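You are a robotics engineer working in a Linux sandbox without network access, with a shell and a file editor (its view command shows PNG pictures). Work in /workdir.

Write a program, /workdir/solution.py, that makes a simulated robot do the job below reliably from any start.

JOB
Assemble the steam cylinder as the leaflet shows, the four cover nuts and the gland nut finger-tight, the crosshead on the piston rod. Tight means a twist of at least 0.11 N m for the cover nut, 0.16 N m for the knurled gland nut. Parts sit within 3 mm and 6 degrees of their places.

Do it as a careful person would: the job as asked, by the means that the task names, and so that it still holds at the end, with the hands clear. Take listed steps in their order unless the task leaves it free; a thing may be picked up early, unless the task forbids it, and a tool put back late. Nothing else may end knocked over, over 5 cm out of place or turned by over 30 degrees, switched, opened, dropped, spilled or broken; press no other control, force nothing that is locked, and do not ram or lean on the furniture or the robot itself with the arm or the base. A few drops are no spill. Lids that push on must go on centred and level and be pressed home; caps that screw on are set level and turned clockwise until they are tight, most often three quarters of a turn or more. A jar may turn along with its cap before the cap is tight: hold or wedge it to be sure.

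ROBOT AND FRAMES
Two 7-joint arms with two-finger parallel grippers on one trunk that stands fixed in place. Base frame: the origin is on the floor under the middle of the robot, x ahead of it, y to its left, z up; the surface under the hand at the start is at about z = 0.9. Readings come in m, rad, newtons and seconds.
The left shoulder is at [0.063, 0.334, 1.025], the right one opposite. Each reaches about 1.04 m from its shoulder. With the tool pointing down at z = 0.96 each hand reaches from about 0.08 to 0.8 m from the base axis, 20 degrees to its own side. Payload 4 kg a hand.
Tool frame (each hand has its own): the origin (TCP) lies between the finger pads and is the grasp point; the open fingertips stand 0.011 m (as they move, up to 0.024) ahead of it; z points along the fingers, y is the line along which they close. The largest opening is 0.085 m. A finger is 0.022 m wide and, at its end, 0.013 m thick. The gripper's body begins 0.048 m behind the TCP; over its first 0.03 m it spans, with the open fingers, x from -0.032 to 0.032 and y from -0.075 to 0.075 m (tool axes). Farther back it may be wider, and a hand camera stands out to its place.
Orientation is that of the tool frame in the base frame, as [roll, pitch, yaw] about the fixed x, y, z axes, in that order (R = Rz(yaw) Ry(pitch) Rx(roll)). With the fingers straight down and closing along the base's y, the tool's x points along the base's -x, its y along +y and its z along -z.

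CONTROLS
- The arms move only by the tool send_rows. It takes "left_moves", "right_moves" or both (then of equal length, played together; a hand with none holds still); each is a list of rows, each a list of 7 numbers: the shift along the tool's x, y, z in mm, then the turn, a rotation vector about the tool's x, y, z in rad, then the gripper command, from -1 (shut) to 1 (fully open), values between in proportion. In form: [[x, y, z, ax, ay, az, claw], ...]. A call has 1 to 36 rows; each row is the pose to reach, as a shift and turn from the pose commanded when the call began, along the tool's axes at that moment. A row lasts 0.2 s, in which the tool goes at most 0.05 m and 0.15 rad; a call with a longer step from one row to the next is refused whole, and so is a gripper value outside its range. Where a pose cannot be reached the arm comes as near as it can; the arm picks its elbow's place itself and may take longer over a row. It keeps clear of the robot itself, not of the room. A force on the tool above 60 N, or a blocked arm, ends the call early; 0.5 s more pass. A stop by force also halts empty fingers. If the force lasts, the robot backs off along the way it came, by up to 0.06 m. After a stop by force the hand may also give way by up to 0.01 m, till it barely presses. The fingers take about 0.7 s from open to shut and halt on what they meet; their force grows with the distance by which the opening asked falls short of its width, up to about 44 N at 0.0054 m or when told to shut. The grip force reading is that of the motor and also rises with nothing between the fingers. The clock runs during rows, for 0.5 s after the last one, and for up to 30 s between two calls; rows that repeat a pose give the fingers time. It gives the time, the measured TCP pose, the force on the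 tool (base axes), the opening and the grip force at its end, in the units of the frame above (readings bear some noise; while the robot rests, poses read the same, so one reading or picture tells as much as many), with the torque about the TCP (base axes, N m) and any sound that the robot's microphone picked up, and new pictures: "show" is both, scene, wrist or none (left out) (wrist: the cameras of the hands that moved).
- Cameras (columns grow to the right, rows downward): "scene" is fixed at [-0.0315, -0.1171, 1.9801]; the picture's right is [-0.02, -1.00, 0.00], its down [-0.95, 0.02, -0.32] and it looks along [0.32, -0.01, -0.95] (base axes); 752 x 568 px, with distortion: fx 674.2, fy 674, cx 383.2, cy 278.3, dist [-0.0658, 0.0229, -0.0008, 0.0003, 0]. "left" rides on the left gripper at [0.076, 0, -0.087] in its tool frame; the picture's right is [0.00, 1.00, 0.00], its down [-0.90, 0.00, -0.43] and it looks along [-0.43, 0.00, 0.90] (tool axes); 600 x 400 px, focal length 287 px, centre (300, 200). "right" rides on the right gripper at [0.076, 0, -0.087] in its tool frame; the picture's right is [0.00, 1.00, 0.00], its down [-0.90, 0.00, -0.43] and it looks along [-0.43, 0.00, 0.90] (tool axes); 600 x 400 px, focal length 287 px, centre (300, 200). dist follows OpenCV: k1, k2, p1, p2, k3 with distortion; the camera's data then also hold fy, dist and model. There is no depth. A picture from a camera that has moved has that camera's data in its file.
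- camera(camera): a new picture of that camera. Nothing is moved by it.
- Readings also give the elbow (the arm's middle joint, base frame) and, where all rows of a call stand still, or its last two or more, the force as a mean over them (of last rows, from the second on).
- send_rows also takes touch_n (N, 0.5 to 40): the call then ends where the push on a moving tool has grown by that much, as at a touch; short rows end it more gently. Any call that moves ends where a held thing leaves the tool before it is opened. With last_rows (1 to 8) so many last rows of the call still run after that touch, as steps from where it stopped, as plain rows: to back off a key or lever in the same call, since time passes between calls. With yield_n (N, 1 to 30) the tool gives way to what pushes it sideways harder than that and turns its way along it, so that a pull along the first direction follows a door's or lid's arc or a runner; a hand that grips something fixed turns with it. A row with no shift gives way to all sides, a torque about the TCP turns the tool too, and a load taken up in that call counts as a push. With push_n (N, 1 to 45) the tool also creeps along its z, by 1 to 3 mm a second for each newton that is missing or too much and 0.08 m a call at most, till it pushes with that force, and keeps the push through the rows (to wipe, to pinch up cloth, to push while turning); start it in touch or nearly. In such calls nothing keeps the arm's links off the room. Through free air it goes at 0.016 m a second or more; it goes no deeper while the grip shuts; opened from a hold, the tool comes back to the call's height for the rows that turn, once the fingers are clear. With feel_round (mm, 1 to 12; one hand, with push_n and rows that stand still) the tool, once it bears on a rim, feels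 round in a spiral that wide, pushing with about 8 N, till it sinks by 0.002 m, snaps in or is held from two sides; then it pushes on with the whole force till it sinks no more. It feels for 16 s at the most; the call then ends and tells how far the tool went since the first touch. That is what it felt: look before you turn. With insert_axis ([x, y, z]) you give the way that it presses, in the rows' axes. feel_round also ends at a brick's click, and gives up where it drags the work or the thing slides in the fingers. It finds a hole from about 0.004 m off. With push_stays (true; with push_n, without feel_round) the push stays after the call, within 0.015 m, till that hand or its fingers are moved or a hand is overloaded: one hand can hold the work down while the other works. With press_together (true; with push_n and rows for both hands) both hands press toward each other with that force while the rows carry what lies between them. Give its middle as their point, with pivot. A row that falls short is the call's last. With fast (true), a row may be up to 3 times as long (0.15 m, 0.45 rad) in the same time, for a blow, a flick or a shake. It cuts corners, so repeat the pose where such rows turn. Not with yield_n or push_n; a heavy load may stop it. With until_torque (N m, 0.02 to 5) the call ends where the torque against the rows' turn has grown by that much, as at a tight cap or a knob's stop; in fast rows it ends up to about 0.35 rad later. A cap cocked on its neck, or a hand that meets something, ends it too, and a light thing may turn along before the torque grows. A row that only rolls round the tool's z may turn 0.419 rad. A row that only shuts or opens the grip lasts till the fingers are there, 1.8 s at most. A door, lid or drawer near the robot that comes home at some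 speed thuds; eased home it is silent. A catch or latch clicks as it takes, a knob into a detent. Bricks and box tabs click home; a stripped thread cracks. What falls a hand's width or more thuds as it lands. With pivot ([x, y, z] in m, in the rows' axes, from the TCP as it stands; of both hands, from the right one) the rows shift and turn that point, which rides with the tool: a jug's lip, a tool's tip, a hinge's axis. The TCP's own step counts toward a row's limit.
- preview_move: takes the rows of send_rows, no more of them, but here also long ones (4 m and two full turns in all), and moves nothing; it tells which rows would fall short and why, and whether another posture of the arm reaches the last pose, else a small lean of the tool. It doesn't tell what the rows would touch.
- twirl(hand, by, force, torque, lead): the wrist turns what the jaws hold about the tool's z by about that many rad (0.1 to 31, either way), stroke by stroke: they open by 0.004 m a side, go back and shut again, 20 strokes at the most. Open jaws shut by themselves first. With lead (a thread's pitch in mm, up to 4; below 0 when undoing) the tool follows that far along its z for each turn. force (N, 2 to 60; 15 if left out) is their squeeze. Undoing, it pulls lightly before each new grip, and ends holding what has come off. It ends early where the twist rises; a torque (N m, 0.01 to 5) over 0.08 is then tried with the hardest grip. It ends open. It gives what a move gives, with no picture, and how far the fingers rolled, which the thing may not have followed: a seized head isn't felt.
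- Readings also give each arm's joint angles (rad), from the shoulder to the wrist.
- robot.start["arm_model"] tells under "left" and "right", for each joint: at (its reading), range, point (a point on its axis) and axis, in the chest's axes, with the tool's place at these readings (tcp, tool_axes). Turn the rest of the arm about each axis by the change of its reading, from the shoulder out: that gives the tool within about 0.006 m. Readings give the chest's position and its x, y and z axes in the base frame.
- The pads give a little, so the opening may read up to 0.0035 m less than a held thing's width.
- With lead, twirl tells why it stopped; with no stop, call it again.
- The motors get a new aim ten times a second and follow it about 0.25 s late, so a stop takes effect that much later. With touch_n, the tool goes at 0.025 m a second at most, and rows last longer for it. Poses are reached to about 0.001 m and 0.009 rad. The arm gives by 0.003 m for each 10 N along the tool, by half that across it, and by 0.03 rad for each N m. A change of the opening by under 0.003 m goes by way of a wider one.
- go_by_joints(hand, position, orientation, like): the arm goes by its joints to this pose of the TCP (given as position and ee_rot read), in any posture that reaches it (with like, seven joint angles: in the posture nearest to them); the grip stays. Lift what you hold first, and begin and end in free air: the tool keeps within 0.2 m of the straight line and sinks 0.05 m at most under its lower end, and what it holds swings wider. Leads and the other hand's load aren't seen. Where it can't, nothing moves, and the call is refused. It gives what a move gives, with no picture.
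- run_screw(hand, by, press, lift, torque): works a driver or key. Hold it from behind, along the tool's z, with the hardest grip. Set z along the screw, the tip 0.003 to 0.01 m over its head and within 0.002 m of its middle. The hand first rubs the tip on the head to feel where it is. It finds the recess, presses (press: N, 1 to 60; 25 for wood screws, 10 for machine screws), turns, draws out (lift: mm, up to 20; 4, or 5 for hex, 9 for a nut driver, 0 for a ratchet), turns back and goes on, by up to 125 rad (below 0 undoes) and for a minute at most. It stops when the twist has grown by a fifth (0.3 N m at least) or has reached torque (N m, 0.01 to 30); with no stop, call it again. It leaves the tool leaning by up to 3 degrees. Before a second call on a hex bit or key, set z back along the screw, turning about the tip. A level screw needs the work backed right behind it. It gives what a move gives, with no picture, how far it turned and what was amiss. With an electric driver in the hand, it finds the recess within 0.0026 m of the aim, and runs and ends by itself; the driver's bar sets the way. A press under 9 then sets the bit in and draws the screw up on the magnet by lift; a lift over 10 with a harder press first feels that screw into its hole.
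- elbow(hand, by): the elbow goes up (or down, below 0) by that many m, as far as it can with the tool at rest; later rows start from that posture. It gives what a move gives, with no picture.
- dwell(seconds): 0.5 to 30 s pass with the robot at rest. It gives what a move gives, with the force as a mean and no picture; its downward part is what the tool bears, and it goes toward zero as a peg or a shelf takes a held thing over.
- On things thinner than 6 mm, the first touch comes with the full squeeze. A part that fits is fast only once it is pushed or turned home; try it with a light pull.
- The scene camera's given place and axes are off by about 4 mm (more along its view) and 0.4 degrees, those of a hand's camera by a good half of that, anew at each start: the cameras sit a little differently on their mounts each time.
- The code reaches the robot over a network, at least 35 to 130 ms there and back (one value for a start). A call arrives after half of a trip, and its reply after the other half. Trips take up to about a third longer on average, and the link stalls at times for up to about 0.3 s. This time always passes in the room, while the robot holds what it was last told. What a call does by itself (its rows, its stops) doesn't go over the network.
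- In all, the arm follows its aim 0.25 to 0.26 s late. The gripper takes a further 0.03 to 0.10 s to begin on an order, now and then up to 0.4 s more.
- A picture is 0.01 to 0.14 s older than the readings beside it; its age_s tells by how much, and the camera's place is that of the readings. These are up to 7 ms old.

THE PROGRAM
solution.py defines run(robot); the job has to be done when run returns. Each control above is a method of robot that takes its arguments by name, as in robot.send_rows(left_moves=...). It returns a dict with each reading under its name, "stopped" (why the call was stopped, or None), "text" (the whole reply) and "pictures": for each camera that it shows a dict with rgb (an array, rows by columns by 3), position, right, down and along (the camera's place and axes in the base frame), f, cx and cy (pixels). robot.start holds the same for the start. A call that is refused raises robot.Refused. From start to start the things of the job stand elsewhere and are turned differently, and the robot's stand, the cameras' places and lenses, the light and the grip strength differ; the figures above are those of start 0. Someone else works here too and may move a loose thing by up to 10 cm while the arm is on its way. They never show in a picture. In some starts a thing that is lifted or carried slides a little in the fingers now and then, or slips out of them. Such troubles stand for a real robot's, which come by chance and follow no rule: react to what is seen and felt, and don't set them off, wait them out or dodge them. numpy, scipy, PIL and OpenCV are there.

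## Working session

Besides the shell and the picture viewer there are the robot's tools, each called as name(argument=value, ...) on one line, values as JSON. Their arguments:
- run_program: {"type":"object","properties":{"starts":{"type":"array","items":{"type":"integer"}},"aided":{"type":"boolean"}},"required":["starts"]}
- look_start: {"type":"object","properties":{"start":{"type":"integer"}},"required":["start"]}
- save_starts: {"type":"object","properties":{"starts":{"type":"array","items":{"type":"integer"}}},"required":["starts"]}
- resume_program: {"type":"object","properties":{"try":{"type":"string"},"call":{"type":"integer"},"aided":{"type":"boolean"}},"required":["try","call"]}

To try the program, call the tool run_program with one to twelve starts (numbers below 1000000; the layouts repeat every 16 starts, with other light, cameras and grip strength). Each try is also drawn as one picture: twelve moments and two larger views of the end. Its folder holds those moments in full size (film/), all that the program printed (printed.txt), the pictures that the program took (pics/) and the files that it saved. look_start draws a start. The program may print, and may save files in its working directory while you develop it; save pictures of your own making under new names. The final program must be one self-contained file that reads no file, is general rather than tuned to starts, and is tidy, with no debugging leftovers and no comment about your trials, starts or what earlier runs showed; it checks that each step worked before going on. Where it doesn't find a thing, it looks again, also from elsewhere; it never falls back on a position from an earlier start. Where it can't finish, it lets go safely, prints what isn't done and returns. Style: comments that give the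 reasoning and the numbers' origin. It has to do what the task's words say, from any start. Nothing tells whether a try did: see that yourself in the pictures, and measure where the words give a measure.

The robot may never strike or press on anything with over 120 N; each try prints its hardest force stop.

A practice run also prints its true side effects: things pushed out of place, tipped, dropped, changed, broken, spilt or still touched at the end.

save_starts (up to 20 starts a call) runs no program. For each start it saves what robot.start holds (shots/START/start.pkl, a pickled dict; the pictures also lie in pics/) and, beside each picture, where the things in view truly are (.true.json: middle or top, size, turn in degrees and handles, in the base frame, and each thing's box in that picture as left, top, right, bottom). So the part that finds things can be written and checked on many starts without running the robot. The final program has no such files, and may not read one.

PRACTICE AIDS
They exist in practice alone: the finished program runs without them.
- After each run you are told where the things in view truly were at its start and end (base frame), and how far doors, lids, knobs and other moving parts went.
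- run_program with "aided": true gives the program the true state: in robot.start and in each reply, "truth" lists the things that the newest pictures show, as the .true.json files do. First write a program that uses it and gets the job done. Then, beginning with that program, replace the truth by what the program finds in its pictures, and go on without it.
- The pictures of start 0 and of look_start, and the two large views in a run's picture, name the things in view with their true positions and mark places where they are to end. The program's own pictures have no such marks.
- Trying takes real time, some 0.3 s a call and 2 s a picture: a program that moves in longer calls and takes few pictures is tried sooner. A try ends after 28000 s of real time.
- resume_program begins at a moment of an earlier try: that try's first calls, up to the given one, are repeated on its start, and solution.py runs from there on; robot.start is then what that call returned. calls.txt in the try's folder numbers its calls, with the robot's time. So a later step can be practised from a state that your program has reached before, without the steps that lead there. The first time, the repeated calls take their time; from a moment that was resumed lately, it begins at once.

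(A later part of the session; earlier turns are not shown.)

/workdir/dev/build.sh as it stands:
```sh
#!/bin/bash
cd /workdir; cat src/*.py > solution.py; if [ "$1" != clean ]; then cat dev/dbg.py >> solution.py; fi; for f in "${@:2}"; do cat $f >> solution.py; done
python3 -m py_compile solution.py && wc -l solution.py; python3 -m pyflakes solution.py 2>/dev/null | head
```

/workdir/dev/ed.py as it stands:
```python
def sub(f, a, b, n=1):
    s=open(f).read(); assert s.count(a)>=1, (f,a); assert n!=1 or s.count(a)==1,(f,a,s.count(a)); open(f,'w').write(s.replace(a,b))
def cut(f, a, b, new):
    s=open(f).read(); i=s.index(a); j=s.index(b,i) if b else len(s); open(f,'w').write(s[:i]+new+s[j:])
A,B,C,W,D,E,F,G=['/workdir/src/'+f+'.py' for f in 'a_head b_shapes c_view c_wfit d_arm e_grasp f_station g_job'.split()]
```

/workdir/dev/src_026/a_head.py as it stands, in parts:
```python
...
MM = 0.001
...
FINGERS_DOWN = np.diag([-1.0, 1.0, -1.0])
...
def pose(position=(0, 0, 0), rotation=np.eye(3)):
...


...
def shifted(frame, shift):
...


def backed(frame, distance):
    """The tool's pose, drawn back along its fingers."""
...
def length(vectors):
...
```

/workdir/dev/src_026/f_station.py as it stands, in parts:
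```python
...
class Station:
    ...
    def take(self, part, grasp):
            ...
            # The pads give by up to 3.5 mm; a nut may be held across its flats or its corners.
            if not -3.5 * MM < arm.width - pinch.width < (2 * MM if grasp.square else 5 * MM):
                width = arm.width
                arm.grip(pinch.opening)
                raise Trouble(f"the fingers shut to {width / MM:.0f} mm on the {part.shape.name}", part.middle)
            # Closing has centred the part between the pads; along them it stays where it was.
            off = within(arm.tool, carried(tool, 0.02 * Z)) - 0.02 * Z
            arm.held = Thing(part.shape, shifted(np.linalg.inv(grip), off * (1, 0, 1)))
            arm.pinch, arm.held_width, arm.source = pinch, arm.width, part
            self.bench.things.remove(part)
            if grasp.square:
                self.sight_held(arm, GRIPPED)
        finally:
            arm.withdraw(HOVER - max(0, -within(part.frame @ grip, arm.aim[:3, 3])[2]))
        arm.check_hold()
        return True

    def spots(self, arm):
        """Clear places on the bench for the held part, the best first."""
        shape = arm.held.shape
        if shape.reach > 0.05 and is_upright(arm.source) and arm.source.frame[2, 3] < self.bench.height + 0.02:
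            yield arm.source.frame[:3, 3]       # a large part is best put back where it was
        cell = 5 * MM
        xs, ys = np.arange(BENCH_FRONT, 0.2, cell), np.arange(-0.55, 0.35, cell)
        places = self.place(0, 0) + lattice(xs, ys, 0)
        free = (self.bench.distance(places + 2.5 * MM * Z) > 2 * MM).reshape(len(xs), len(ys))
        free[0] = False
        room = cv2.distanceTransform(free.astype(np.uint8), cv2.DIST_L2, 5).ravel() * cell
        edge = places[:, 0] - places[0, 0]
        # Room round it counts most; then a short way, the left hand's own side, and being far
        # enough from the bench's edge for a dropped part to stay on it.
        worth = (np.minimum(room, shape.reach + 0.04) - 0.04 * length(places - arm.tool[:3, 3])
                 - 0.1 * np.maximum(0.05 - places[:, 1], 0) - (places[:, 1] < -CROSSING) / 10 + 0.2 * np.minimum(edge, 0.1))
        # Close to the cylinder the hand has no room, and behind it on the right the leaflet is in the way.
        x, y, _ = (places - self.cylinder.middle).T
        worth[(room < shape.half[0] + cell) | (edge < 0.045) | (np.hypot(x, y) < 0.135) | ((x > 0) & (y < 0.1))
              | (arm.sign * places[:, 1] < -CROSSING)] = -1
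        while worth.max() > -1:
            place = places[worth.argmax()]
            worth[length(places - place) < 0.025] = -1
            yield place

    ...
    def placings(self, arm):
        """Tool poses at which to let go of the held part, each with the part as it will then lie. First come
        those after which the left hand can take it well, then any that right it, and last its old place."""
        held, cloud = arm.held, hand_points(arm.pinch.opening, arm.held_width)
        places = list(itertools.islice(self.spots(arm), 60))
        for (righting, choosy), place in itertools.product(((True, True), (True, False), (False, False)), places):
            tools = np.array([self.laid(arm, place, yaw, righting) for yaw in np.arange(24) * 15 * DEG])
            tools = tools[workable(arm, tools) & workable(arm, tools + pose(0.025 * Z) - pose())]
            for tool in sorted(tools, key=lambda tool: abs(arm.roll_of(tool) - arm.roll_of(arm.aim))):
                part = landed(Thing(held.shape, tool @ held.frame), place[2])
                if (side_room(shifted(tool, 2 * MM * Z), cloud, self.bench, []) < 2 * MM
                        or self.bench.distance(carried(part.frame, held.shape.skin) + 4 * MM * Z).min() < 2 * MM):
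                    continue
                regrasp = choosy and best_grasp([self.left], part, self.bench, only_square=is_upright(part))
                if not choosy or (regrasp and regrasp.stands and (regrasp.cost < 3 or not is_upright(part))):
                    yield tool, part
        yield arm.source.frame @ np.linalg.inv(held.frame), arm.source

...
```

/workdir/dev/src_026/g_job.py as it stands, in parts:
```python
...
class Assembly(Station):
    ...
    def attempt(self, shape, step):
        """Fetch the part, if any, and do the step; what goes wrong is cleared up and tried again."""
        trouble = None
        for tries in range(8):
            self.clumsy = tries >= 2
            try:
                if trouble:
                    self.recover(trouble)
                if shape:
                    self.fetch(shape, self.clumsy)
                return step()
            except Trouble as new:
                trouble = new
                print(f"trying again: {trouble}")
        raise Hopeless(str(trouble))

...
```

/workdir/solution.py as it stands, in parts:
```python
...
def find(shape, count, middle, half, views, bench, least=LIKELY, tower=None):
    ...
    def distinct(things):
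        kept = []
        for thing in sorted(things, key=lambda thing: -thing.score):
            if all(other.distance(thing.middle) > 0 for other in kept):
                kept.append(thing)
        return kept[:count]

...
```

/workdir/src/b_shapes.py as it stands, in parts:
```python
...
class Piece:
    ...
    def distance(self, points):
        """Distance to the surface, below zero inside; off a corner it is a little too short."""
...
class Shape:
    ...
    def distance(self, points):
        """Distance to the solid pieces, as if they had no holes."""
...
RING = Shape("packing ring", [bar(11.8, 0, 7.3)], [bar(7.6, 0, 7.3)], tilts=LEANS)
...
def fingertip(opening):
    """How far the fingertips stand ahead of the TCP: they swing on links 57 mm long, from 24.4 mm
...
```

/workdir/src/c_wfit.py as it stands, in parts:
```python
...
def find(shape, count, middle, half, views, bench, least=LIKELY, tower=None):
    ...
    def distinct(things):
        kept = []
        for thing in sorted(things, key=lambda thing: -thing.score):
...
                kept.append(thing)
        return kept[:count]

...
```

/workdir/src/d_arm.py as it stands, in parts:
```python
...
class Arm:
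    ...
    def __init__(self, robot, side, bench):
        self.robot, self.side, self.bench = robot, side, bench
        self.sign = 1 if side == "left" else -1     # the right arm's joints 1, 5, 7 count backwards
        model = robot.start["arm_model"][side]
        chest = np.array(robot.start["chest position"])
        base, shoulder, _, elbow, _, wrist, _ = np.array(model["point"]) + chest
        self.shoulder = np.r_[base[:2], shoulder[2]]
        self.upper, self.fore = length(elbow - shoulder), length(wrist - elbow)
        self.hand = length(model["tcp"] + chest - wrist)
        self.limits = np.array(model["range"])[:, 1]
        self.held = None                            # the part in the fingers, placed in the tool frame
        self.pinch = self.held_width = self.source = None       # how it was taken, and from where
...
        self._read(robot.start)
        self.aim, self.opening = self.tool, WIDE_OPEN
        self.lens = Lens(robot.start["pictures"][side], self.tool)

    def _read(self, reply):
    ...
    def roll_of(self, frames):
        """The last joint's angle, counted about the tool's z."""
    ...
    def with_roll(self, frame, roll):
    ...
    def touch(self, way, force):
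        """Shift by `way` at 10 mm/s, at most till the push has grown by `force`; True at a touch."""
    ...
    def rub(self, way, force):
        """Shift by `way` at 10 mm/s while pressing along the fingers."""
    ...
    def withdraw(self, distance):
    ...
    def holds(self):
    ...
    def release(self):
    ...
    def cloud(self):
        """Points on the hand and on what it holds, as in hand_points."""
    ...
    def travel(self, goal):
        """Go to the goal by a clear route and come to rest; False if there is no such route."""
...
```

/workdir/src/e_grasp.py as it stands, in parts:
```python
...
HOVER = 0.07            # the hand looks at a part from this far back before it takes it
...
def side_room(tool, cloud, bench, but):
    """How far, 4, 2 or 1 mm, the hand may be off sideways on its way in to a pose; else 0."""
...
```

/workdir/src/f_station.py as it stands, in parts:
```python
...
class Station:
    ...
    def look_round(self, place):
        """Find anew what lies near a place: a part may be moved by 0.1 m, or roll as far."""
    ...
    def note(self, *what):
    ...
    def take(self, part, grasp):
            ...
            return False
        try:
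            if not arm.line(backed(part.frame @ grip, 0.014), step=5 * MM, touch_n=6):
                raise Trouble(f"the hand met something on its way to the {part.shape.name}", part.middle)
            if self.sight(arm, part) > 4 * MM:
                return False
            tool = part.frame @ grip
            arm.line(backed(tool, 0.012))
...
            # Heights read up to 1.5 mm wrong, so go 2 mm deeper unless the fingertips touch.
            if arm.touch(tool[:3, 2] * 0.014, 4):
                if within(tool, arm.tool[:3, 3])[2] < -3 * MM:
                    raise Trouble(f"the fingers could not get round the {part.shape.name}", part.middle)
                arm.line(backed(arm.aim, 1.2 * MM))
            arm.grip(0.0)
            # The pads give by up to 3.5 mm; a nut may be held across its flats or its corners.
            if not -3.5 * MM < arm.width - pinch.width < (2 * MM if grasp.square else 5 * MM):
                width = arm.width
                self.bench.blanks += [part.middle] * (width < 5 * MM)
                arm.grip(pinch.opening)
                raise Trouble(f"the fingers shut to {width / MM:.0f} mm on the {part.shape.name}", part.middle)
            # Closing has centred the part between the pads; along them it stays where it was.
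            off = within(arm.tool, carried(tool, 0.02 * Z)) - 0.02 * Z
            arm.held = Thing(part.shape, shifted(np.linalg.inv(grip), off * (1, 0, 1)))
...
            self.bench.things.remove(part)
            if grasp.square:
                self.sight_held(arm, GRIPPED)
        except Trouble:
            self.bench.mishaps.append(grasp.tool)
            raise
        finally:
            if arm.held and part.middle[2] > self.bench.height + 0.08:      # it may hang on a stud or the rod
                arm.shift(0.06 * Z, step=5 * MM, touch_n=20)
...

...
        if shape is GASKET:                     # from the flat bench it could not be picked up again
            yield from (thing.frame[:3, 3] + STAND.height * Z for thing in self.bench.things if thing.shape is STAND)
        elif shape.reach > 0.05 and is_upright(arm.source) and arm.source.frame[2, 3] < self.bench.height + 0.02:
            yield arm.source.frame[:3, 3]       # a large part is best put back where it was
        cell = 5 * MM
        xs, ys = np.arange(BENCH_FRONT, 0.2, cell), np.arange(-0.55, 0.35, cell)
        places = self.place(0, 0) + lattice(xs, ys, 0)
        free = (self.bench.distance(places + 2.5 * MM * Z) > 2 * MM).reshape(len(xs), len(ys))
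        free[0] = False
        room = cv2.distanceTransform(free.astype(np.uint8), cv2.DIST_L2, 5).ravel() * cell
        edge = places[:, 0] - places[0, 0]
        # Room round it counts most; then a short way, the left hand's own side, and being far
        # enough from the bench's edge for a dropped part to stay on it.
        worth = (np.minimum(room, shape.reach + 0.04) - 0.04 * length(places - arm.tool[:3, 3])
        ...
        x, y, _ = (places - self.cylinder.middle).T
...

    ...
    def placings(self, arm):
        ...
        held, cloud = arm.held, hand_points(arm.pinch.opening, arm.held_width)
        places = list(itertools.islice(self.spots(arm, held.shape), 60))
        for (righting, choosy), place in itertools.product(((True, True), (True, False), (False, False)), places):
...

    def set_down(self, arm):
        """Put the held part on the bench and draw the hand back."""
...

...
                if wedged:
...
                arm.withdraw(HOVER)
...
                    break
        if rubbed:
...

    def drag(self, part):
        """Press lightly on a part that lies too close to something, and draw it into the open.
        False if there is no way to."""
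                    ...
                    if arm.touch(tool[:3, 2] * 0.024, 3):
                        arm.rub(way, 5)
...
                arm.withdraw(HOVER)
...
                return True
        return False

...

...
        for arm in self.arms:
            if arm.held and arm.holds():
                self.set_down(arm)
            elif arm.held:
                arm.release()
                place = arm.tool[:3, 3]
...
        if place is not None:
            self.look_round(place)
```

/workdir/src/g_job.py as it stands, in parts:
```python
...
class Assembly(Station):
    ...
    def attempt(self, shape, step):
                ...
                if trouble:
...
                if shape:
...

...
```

run_program(starts=[225,231], aided=true)

```text
start 225: the program ran to its end; ended at 334 s after 175 calls; force stops 0; side effects: none; picture: runs/035_start225/film.png
truly, at the start (base frame, m): piston with rod middle [0.539, 0.337, 0.972], turned -7.0 degrees; copper gasket middle [0.261, 0.41, 0.915], turned -90.0 degrees; back cover middle [0.472, 0.562, 0.922], turned -148.0 degrees; neck bush middle [0.372, 0.127, 0.904], turned 166.0 degrees; packing ring middle [0.491, 0.151, 0.904], turned -44.0 degrees; packing ring middle [0.481, 0.203, 0.904], turned 169.0 degrees; crosshead middle [0.222, -0.3, 0.927], turned 2.0 degrees; cover nut middle [0.326, -0.01, 0.904], turned 100.0 degrees; cover nut middle [0.307, 0.045, 0.912], turned -120.0 degrees; cover nut middle [0.242, 0.235, 0.904], turned -115.0 degrees; cover nut middle [0.268, -0.081, 0.912], turned 121.0 degrees; knurled gland nut middle [0.221, -0.201, 0.908], turned 147.0 degrees; cylinder leaflet middle [0.452, -0.13, 1.033], turned -90.0 degrees; rubber stamp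 middle [0.636, -0.07, 0.939], turned -90.0 degrees; ink pad middle [0.636, 0.06, 0.908], turned -90.0 degrees; pipe wrench middle [0.803, -0.07, 1.241], turned -161.0 degrees
truly, at the end (base frame, m): piston with rod middle [0.539, 0.337, 0.972], turned -7.0 degrees; copper gasket middle [0.261, 0.41, 0.915], turned -90.0 degrees; back cover middle [0.472, 0.562, 0.922], turned -148.0 degrees; neck bush middle [0.372, 0.127, 0.904], turned 166.0 degrees; packing ring middle [0.491, 0.151, 0.904], turned -44.0 degrees; packing ring middle [0.481, 0.203, 0.904], turned 169.0 degrees; crosshead middle [0.222, -0.3, 0.927], turned 2.0 degrees; cover nut middle [0.326, -0.01, 0.904], turned 100.0 degrees; cover nut middle [0.307, 0.045, 0.912], turned -120.0 degrees; cover nut middle [0.389, 0.462, 0.904], turned -132.0 degrees; cover nut middle [0.268, -0.081, 0.912], turned 121.0 degrees; knurled gland nut middle [0.221, -0.201, 0.908], turned 147.0 degrees; vice jaw middle [0.161, 0.67, 0.97], slid to 0.0 (shut 0.0, open 0.08); vice screw bar middle [0.086, 0.67, 0.946], turned to 0.0 degrees (shut 0.0, open 200.0); chip brush middle [0.336, -0.51, 0.908], turned 5.0 degrees; safety goggles middle [0.286, -0.77, 0.937], turned -80.0 degrees
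truly, parts that move: vice jaw slides from 0 (shut) to 80 (open) mm: 0 at the start, 0 to 0 on the way, 0 at the end; bench grinder wheels turns from 0 (shut) to 180 (open) degrees: 0 at the start, 0 to 0 on the way, 0 at the end; second fitting bench drawer slides from 0 (shut) to 445 (open) mm: 0 at the start, 0 to 0 on the way, 0 at the end; vice screw bar turns from 0 (shut) to 200 (open) degrees: 0 at the start, 0 to 0 on the way, 0 at the end
[209] home [ 0.   0.1 -0.1]
[241] 0 38 -2 10 False [np.float64(9.2), np.float64(-0.1)]
[260] 1 15 -4 20 False [np.float64(0.4)]
[281] 2 30 -6 10 False [np.float64(0.2)]
[303] 3 22 15 5 True [np.float64(-0.1)]
[328] 4 22 -3 5 False [np.float64(8.9), np.float64(-0.1)]
[330] lost

start 231: the program ran to its end; ended at 485 s after 323 calls; force stops 0; side effects: none; picture: runs/035_start231/film.png
truly, at the start (base frame, m): piston with rod middle [0.533, 0.244, 0.972], turned -40.0 degrees; copper gasket middle [0.302, 0.358, 0.915], turned -86.0 degrees; back cover middle [0.478, 0.39, 0.922], turned 5.0 degrees; neck bush middle [0.43, 0.107, 0.914], turned -158.0 degrees; packing ring middle [0.259, 0.223, 0.904], turned -67.0 degrees; packing ring middle [0.359, -0.035, 0.912], turned -162.0 degrees; crosshead middle [0.334, -0.144, 0.935], turned -90.0 degrees; cover nut middle [0.272, 0.169, 0.904], turned -138.0 degrees; cover nut middle [0.381, 0.072, 0.904], turned -116.0 degrees; cover nut middle [0.304, -0.045, 0.912], turned -104.0 degrees; cover nut middle [0.287, -0.005, 0.912], turned -120.0 degrees; knurled gland nut middle [0.305, -0.31, 0.908], turned -164.0 degrees; cylinder leaflet middle [0.502, -0.18, 1.033], turned -90.0 degrees; rubber stamp middle [0.686, -0.12, 0.939],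 turned -90.0 degrees; ink pad middle [0.686, 0.01, 0.908], turned -90.0 degrees; second fitting bench drawer middle [0.418, -0.123, 0.777], slid to 0.0 (shut 0.0, open 0.445)
truly, at the end (base frame, m): piston with rod middle [0.533, 0.244, 0.972], turned -40.0 degrees; copper gasket middle [0.302, 0.358, 0.915], turned -86.0 degrees; back cover middle [0.478, 0.39, 0.922], turned 5.0 degrees; neck bush middle [0.43, 0.107, 0.914], turned -158.0 degrees; packing ring middle [0.259, 0.223, 0.904], turned -67.0 degrees; packing ring middle [0.359, -0.035, 0.912], turned -162.0 degrees; crosshead middle [0.334, -0.144, 0.935], turned -90.0 degrees; cover nut middle [0.272, 0.169, 0.904], turned -138.0 degrees; cover nut middle [0.601, 0.433, 0.904], turned -92.0 degrees; cover nut middle [0.304, -0.045, 0.912], turned -104.0 degrees; cover nut middle [0.287, -0.005, 0.912], turned -120.0 degrees; knurled gland nut middle [0.305, -0.31, 0.908], turned -164.0 degrees; vice jaw middle [0.211, 0.62, 0.97], slid to 0.0 (shut 0.0, open 0.08); vice screw bar middle [0.136, 0.62, 0.946], turned to 0.0 degrees (shut 0.0, open 200.0); chip brush middle [0.386, -0.56, 0.908], turned 5.0 degrees; safety goggles middle [0.336, -0.82, 0.937], turned -80.0 degrees
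truly, parts that move: second fitting bench drawer slides from 0 (shut) to 445 (open) mm: 0 at the start, 0 to 0 on the way, 0 at the end; vice jaw slides from 0 (shut) to 80 (open) mm: 0 at the start, 0 to 0 on the way, 0 at the end; left fitting bench drawer slides from 0 (shut) to 445 (open) mm: 0 at the start, 0 to 0 on the way, 0 at the end; vice screw bar turns from 0 (shut) to 200 (open) degrees: 0 at the start, 0 to 0 on the way, 0 at the end
[140] home [ 0.2  0.1 -0.1]
[163] 0 15 11 10 True [np.float64(-0.1)]
[188] 1 38 13 5 True [np.float64(-0.0)]
[210] 2 15 3 20 True [np.float64(-0.0)]
[231] 3 22 -12 10 True [np.float64(-0.1)]
[253] 4 15 0 10 True [np.float64(-0.1)]
[274] 5 38 -14 10 False [np.float64(-0.0)]
[296] 6 30 6 20 True [np.float64(0.2)]
[313] 7 30 -6 20 False [np.float64(0.4)]
[352] 8 15 8 5 True [np.float64(8.7), np.float64(8.8), np.float64(0.1)]
[383] 9 30 12 10 True [np.float64(9.5), np.float64(-0.1)]
[405] 11 22 1 20 False [np.float64(0.4)]
[429] 13 22 13 5 True [np.float64(0.1)]
[450] 14 22 13 5 True [np.float64(-0.0)]
[477] 15 30 3 5 False [np.float64(9.8), np.float64(-0.0)]
[481] lost
```

```bash
cd /workdir; python3 - <<'E'
exec(open('dev/ed.py').read())
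sub(D,'''        self._read(robot.start)
        self.aim, self.opening''','''        self.poked = False                          # a fingertip may have been in a small part's hole
        self._read(robot.start)
        self.aim, self.opening''')
sub(F,'''    def spots(self, arm):
        """Clear places on the bench for the held part, the best first."""
        shape = arm.held.shape
''','''    def spots(self, arm, shape):
        """Clear places on the bench for a part that this arm brings, the best first."""
''')
sub(F,"itertools.islice(self.spots(arm), 60)","itertools.islice(self.spots(arm, held.shape), 60)")
sub(F,'''            # Heights read up to 1.5 mm wrong, so go 2 mm deeper unless the fingertips touch.
''','''            arm.poked = part.shape.reach < 0.02
            # Heights read up to 1.5 mm wrong, so go 2 mm deeper unless the fingertips touch.
''')
sub(F,'''            arm.pinch, arm.held_width, arm.source = pinch, arm.width, part
''','''            arm.pinch, arm.held_width, arm.source, arm.poked = pinch, arm.width, part, False
''')
sub(F,'''    def drag(self, part):
''','''    def wipe(self, arm):
        """A nut or ring may wedge, out of the camera's sight, on a fingertip that has been in its hole.
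        The tips then touch the bench some 9 mm early, and a firm rub or two takes it off."""
        arm.poked, rubbed, way = False, [], 0.02 * X
        for place in itertools.islice(self.spots(arm, RING), 60):
            tool = arm.with_roll(pose(place + (fingertip(arm.width) + 2 * MM) * Z, FINGERS_DOWN),
                                 np.clip(arm.roll_of(arm.aim), -2.5, 2.5))
            if (len(rubbed) < 4 and all(length(place - other) > 0.05 for other in rubbed)
                    and all(side_room(end, arm.cloud(), self.bench, []) > 2 * MM
                            for end in (tool, shifted(tool, way)))
                    and arm.travel(backed(tool, 0.018))):
                arm.touch(-0.026 * Z, 3)
                wedged = arm.tool[2, 3] > tool[2, 3] + MM
                self.note("wipe", arm.tool[2, 3] - tool[2, 3])
                if wedged:
                    arm.rub(way, 20)
                    rubbed.append(place)
                arm.withdraw(HOVER)
                if not wedged:
                    break
        if rubbed:
            self.look_round(rubbed[-1] + way)

    def drag(self, part):
''')
sub(F,'''                        arm.rub(way, 5)
                arm.withdraw(HOVER)
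                self.look_round(part.middle)
''','''                        arm.rub(way, 5)
                        part.frame, arm.poked = shifted(part.frame, way), True
                arm.withdraw(HOVER)
                self.recover(part.middle)
''')
cut(F,'    def recover(self',None,'''    def recover(self, place):
        """Empty the hands, and look again where things may have changed: round a place, if one is given."""
        for arm in self.arms:
            if arm.held and arm.holds():
                self.set_down(arm)
            elif arm.held:
                arm.release()
                place = arm.tool[:3, 3]
            elif arm.poked:
                self.wipe(arm)
        if place is not None:
            self.look_round(place)


''')
sub(G,"self.recover(trouble)","self.recover(trouble.place)")
sub(W,"if all(other.distance(thing.middle) > 0 for other in kept):","if all(other.distance(thing.middle) > 4.5 * MM for other in kept):")
E
tail -c 300 src/f_station.py | cat -A | tail -5; sed -n '/def look_round/,/def look_everywhere/p' src/f_station.py
```

```text
                self.wipe(arm)$
        if place is not None:$
            self.look_round(place)$
$
$
    def look_round(self, place):
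        """Find anew what lies near a place: a part may be moved by 0.1 m, or roll as far."""
        arm = self.use(self.left if place[1] > -0.1 else self.right)
        doubted = [part for part in self.loose() if length(part.middle - place) < 0.005]
        place = place * (1, 1, 0) + self.bench.height * Z
        views = [arm.look_at(place, azimuth, 0.33, 20 * DEG) for azimuth in np.arange(4) * np.pi / 2]
        for part in doubted:
            self.bench.things.remove(part)
        self.take_stock([view for view in views if view], place, (0.14, 0.14))

    def look_everywhere(self, shift=0.0):
```

```bash
cd /workdir; python3 - <<'E'
exec(open('dev/ed.py').read())
sub(F,'''        The tips then touch the bench some 9 mm early, and a firm rub or two takes it off."""''','''        The tips then touch the bench some 9 mm early, and a firm rub or two takes it off. Gives where they rubbed."""''')
sub(F,'''        if rubbed:
            self.look_round(rubbed[-1] + way)
''','''        return rubbed
''')
cut(F,'    def recover(self',None,'''    def recover(self, place):
        """Empty the hands, and look again where things may have changed: round a place, if one is given."""
        places = [] if place is None else [place]
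        for arm in self.arms:
            if arm.held and arm.holds():
                self.set_down(arm)
            elif arm.held:
                arm.release()
                places = [arm.tool[:3, 3]]
            elif arm.poked:
                places += self.wipe(arm)[-1:]
        for place in places:
            self.look_round(place)


''')
s=open('dev/x4.py').read(); open('dev/x4.py','w').write(s)
E
dev/build.sh; cp -r src dev/src_036
```

```text
2150 solution.py
```

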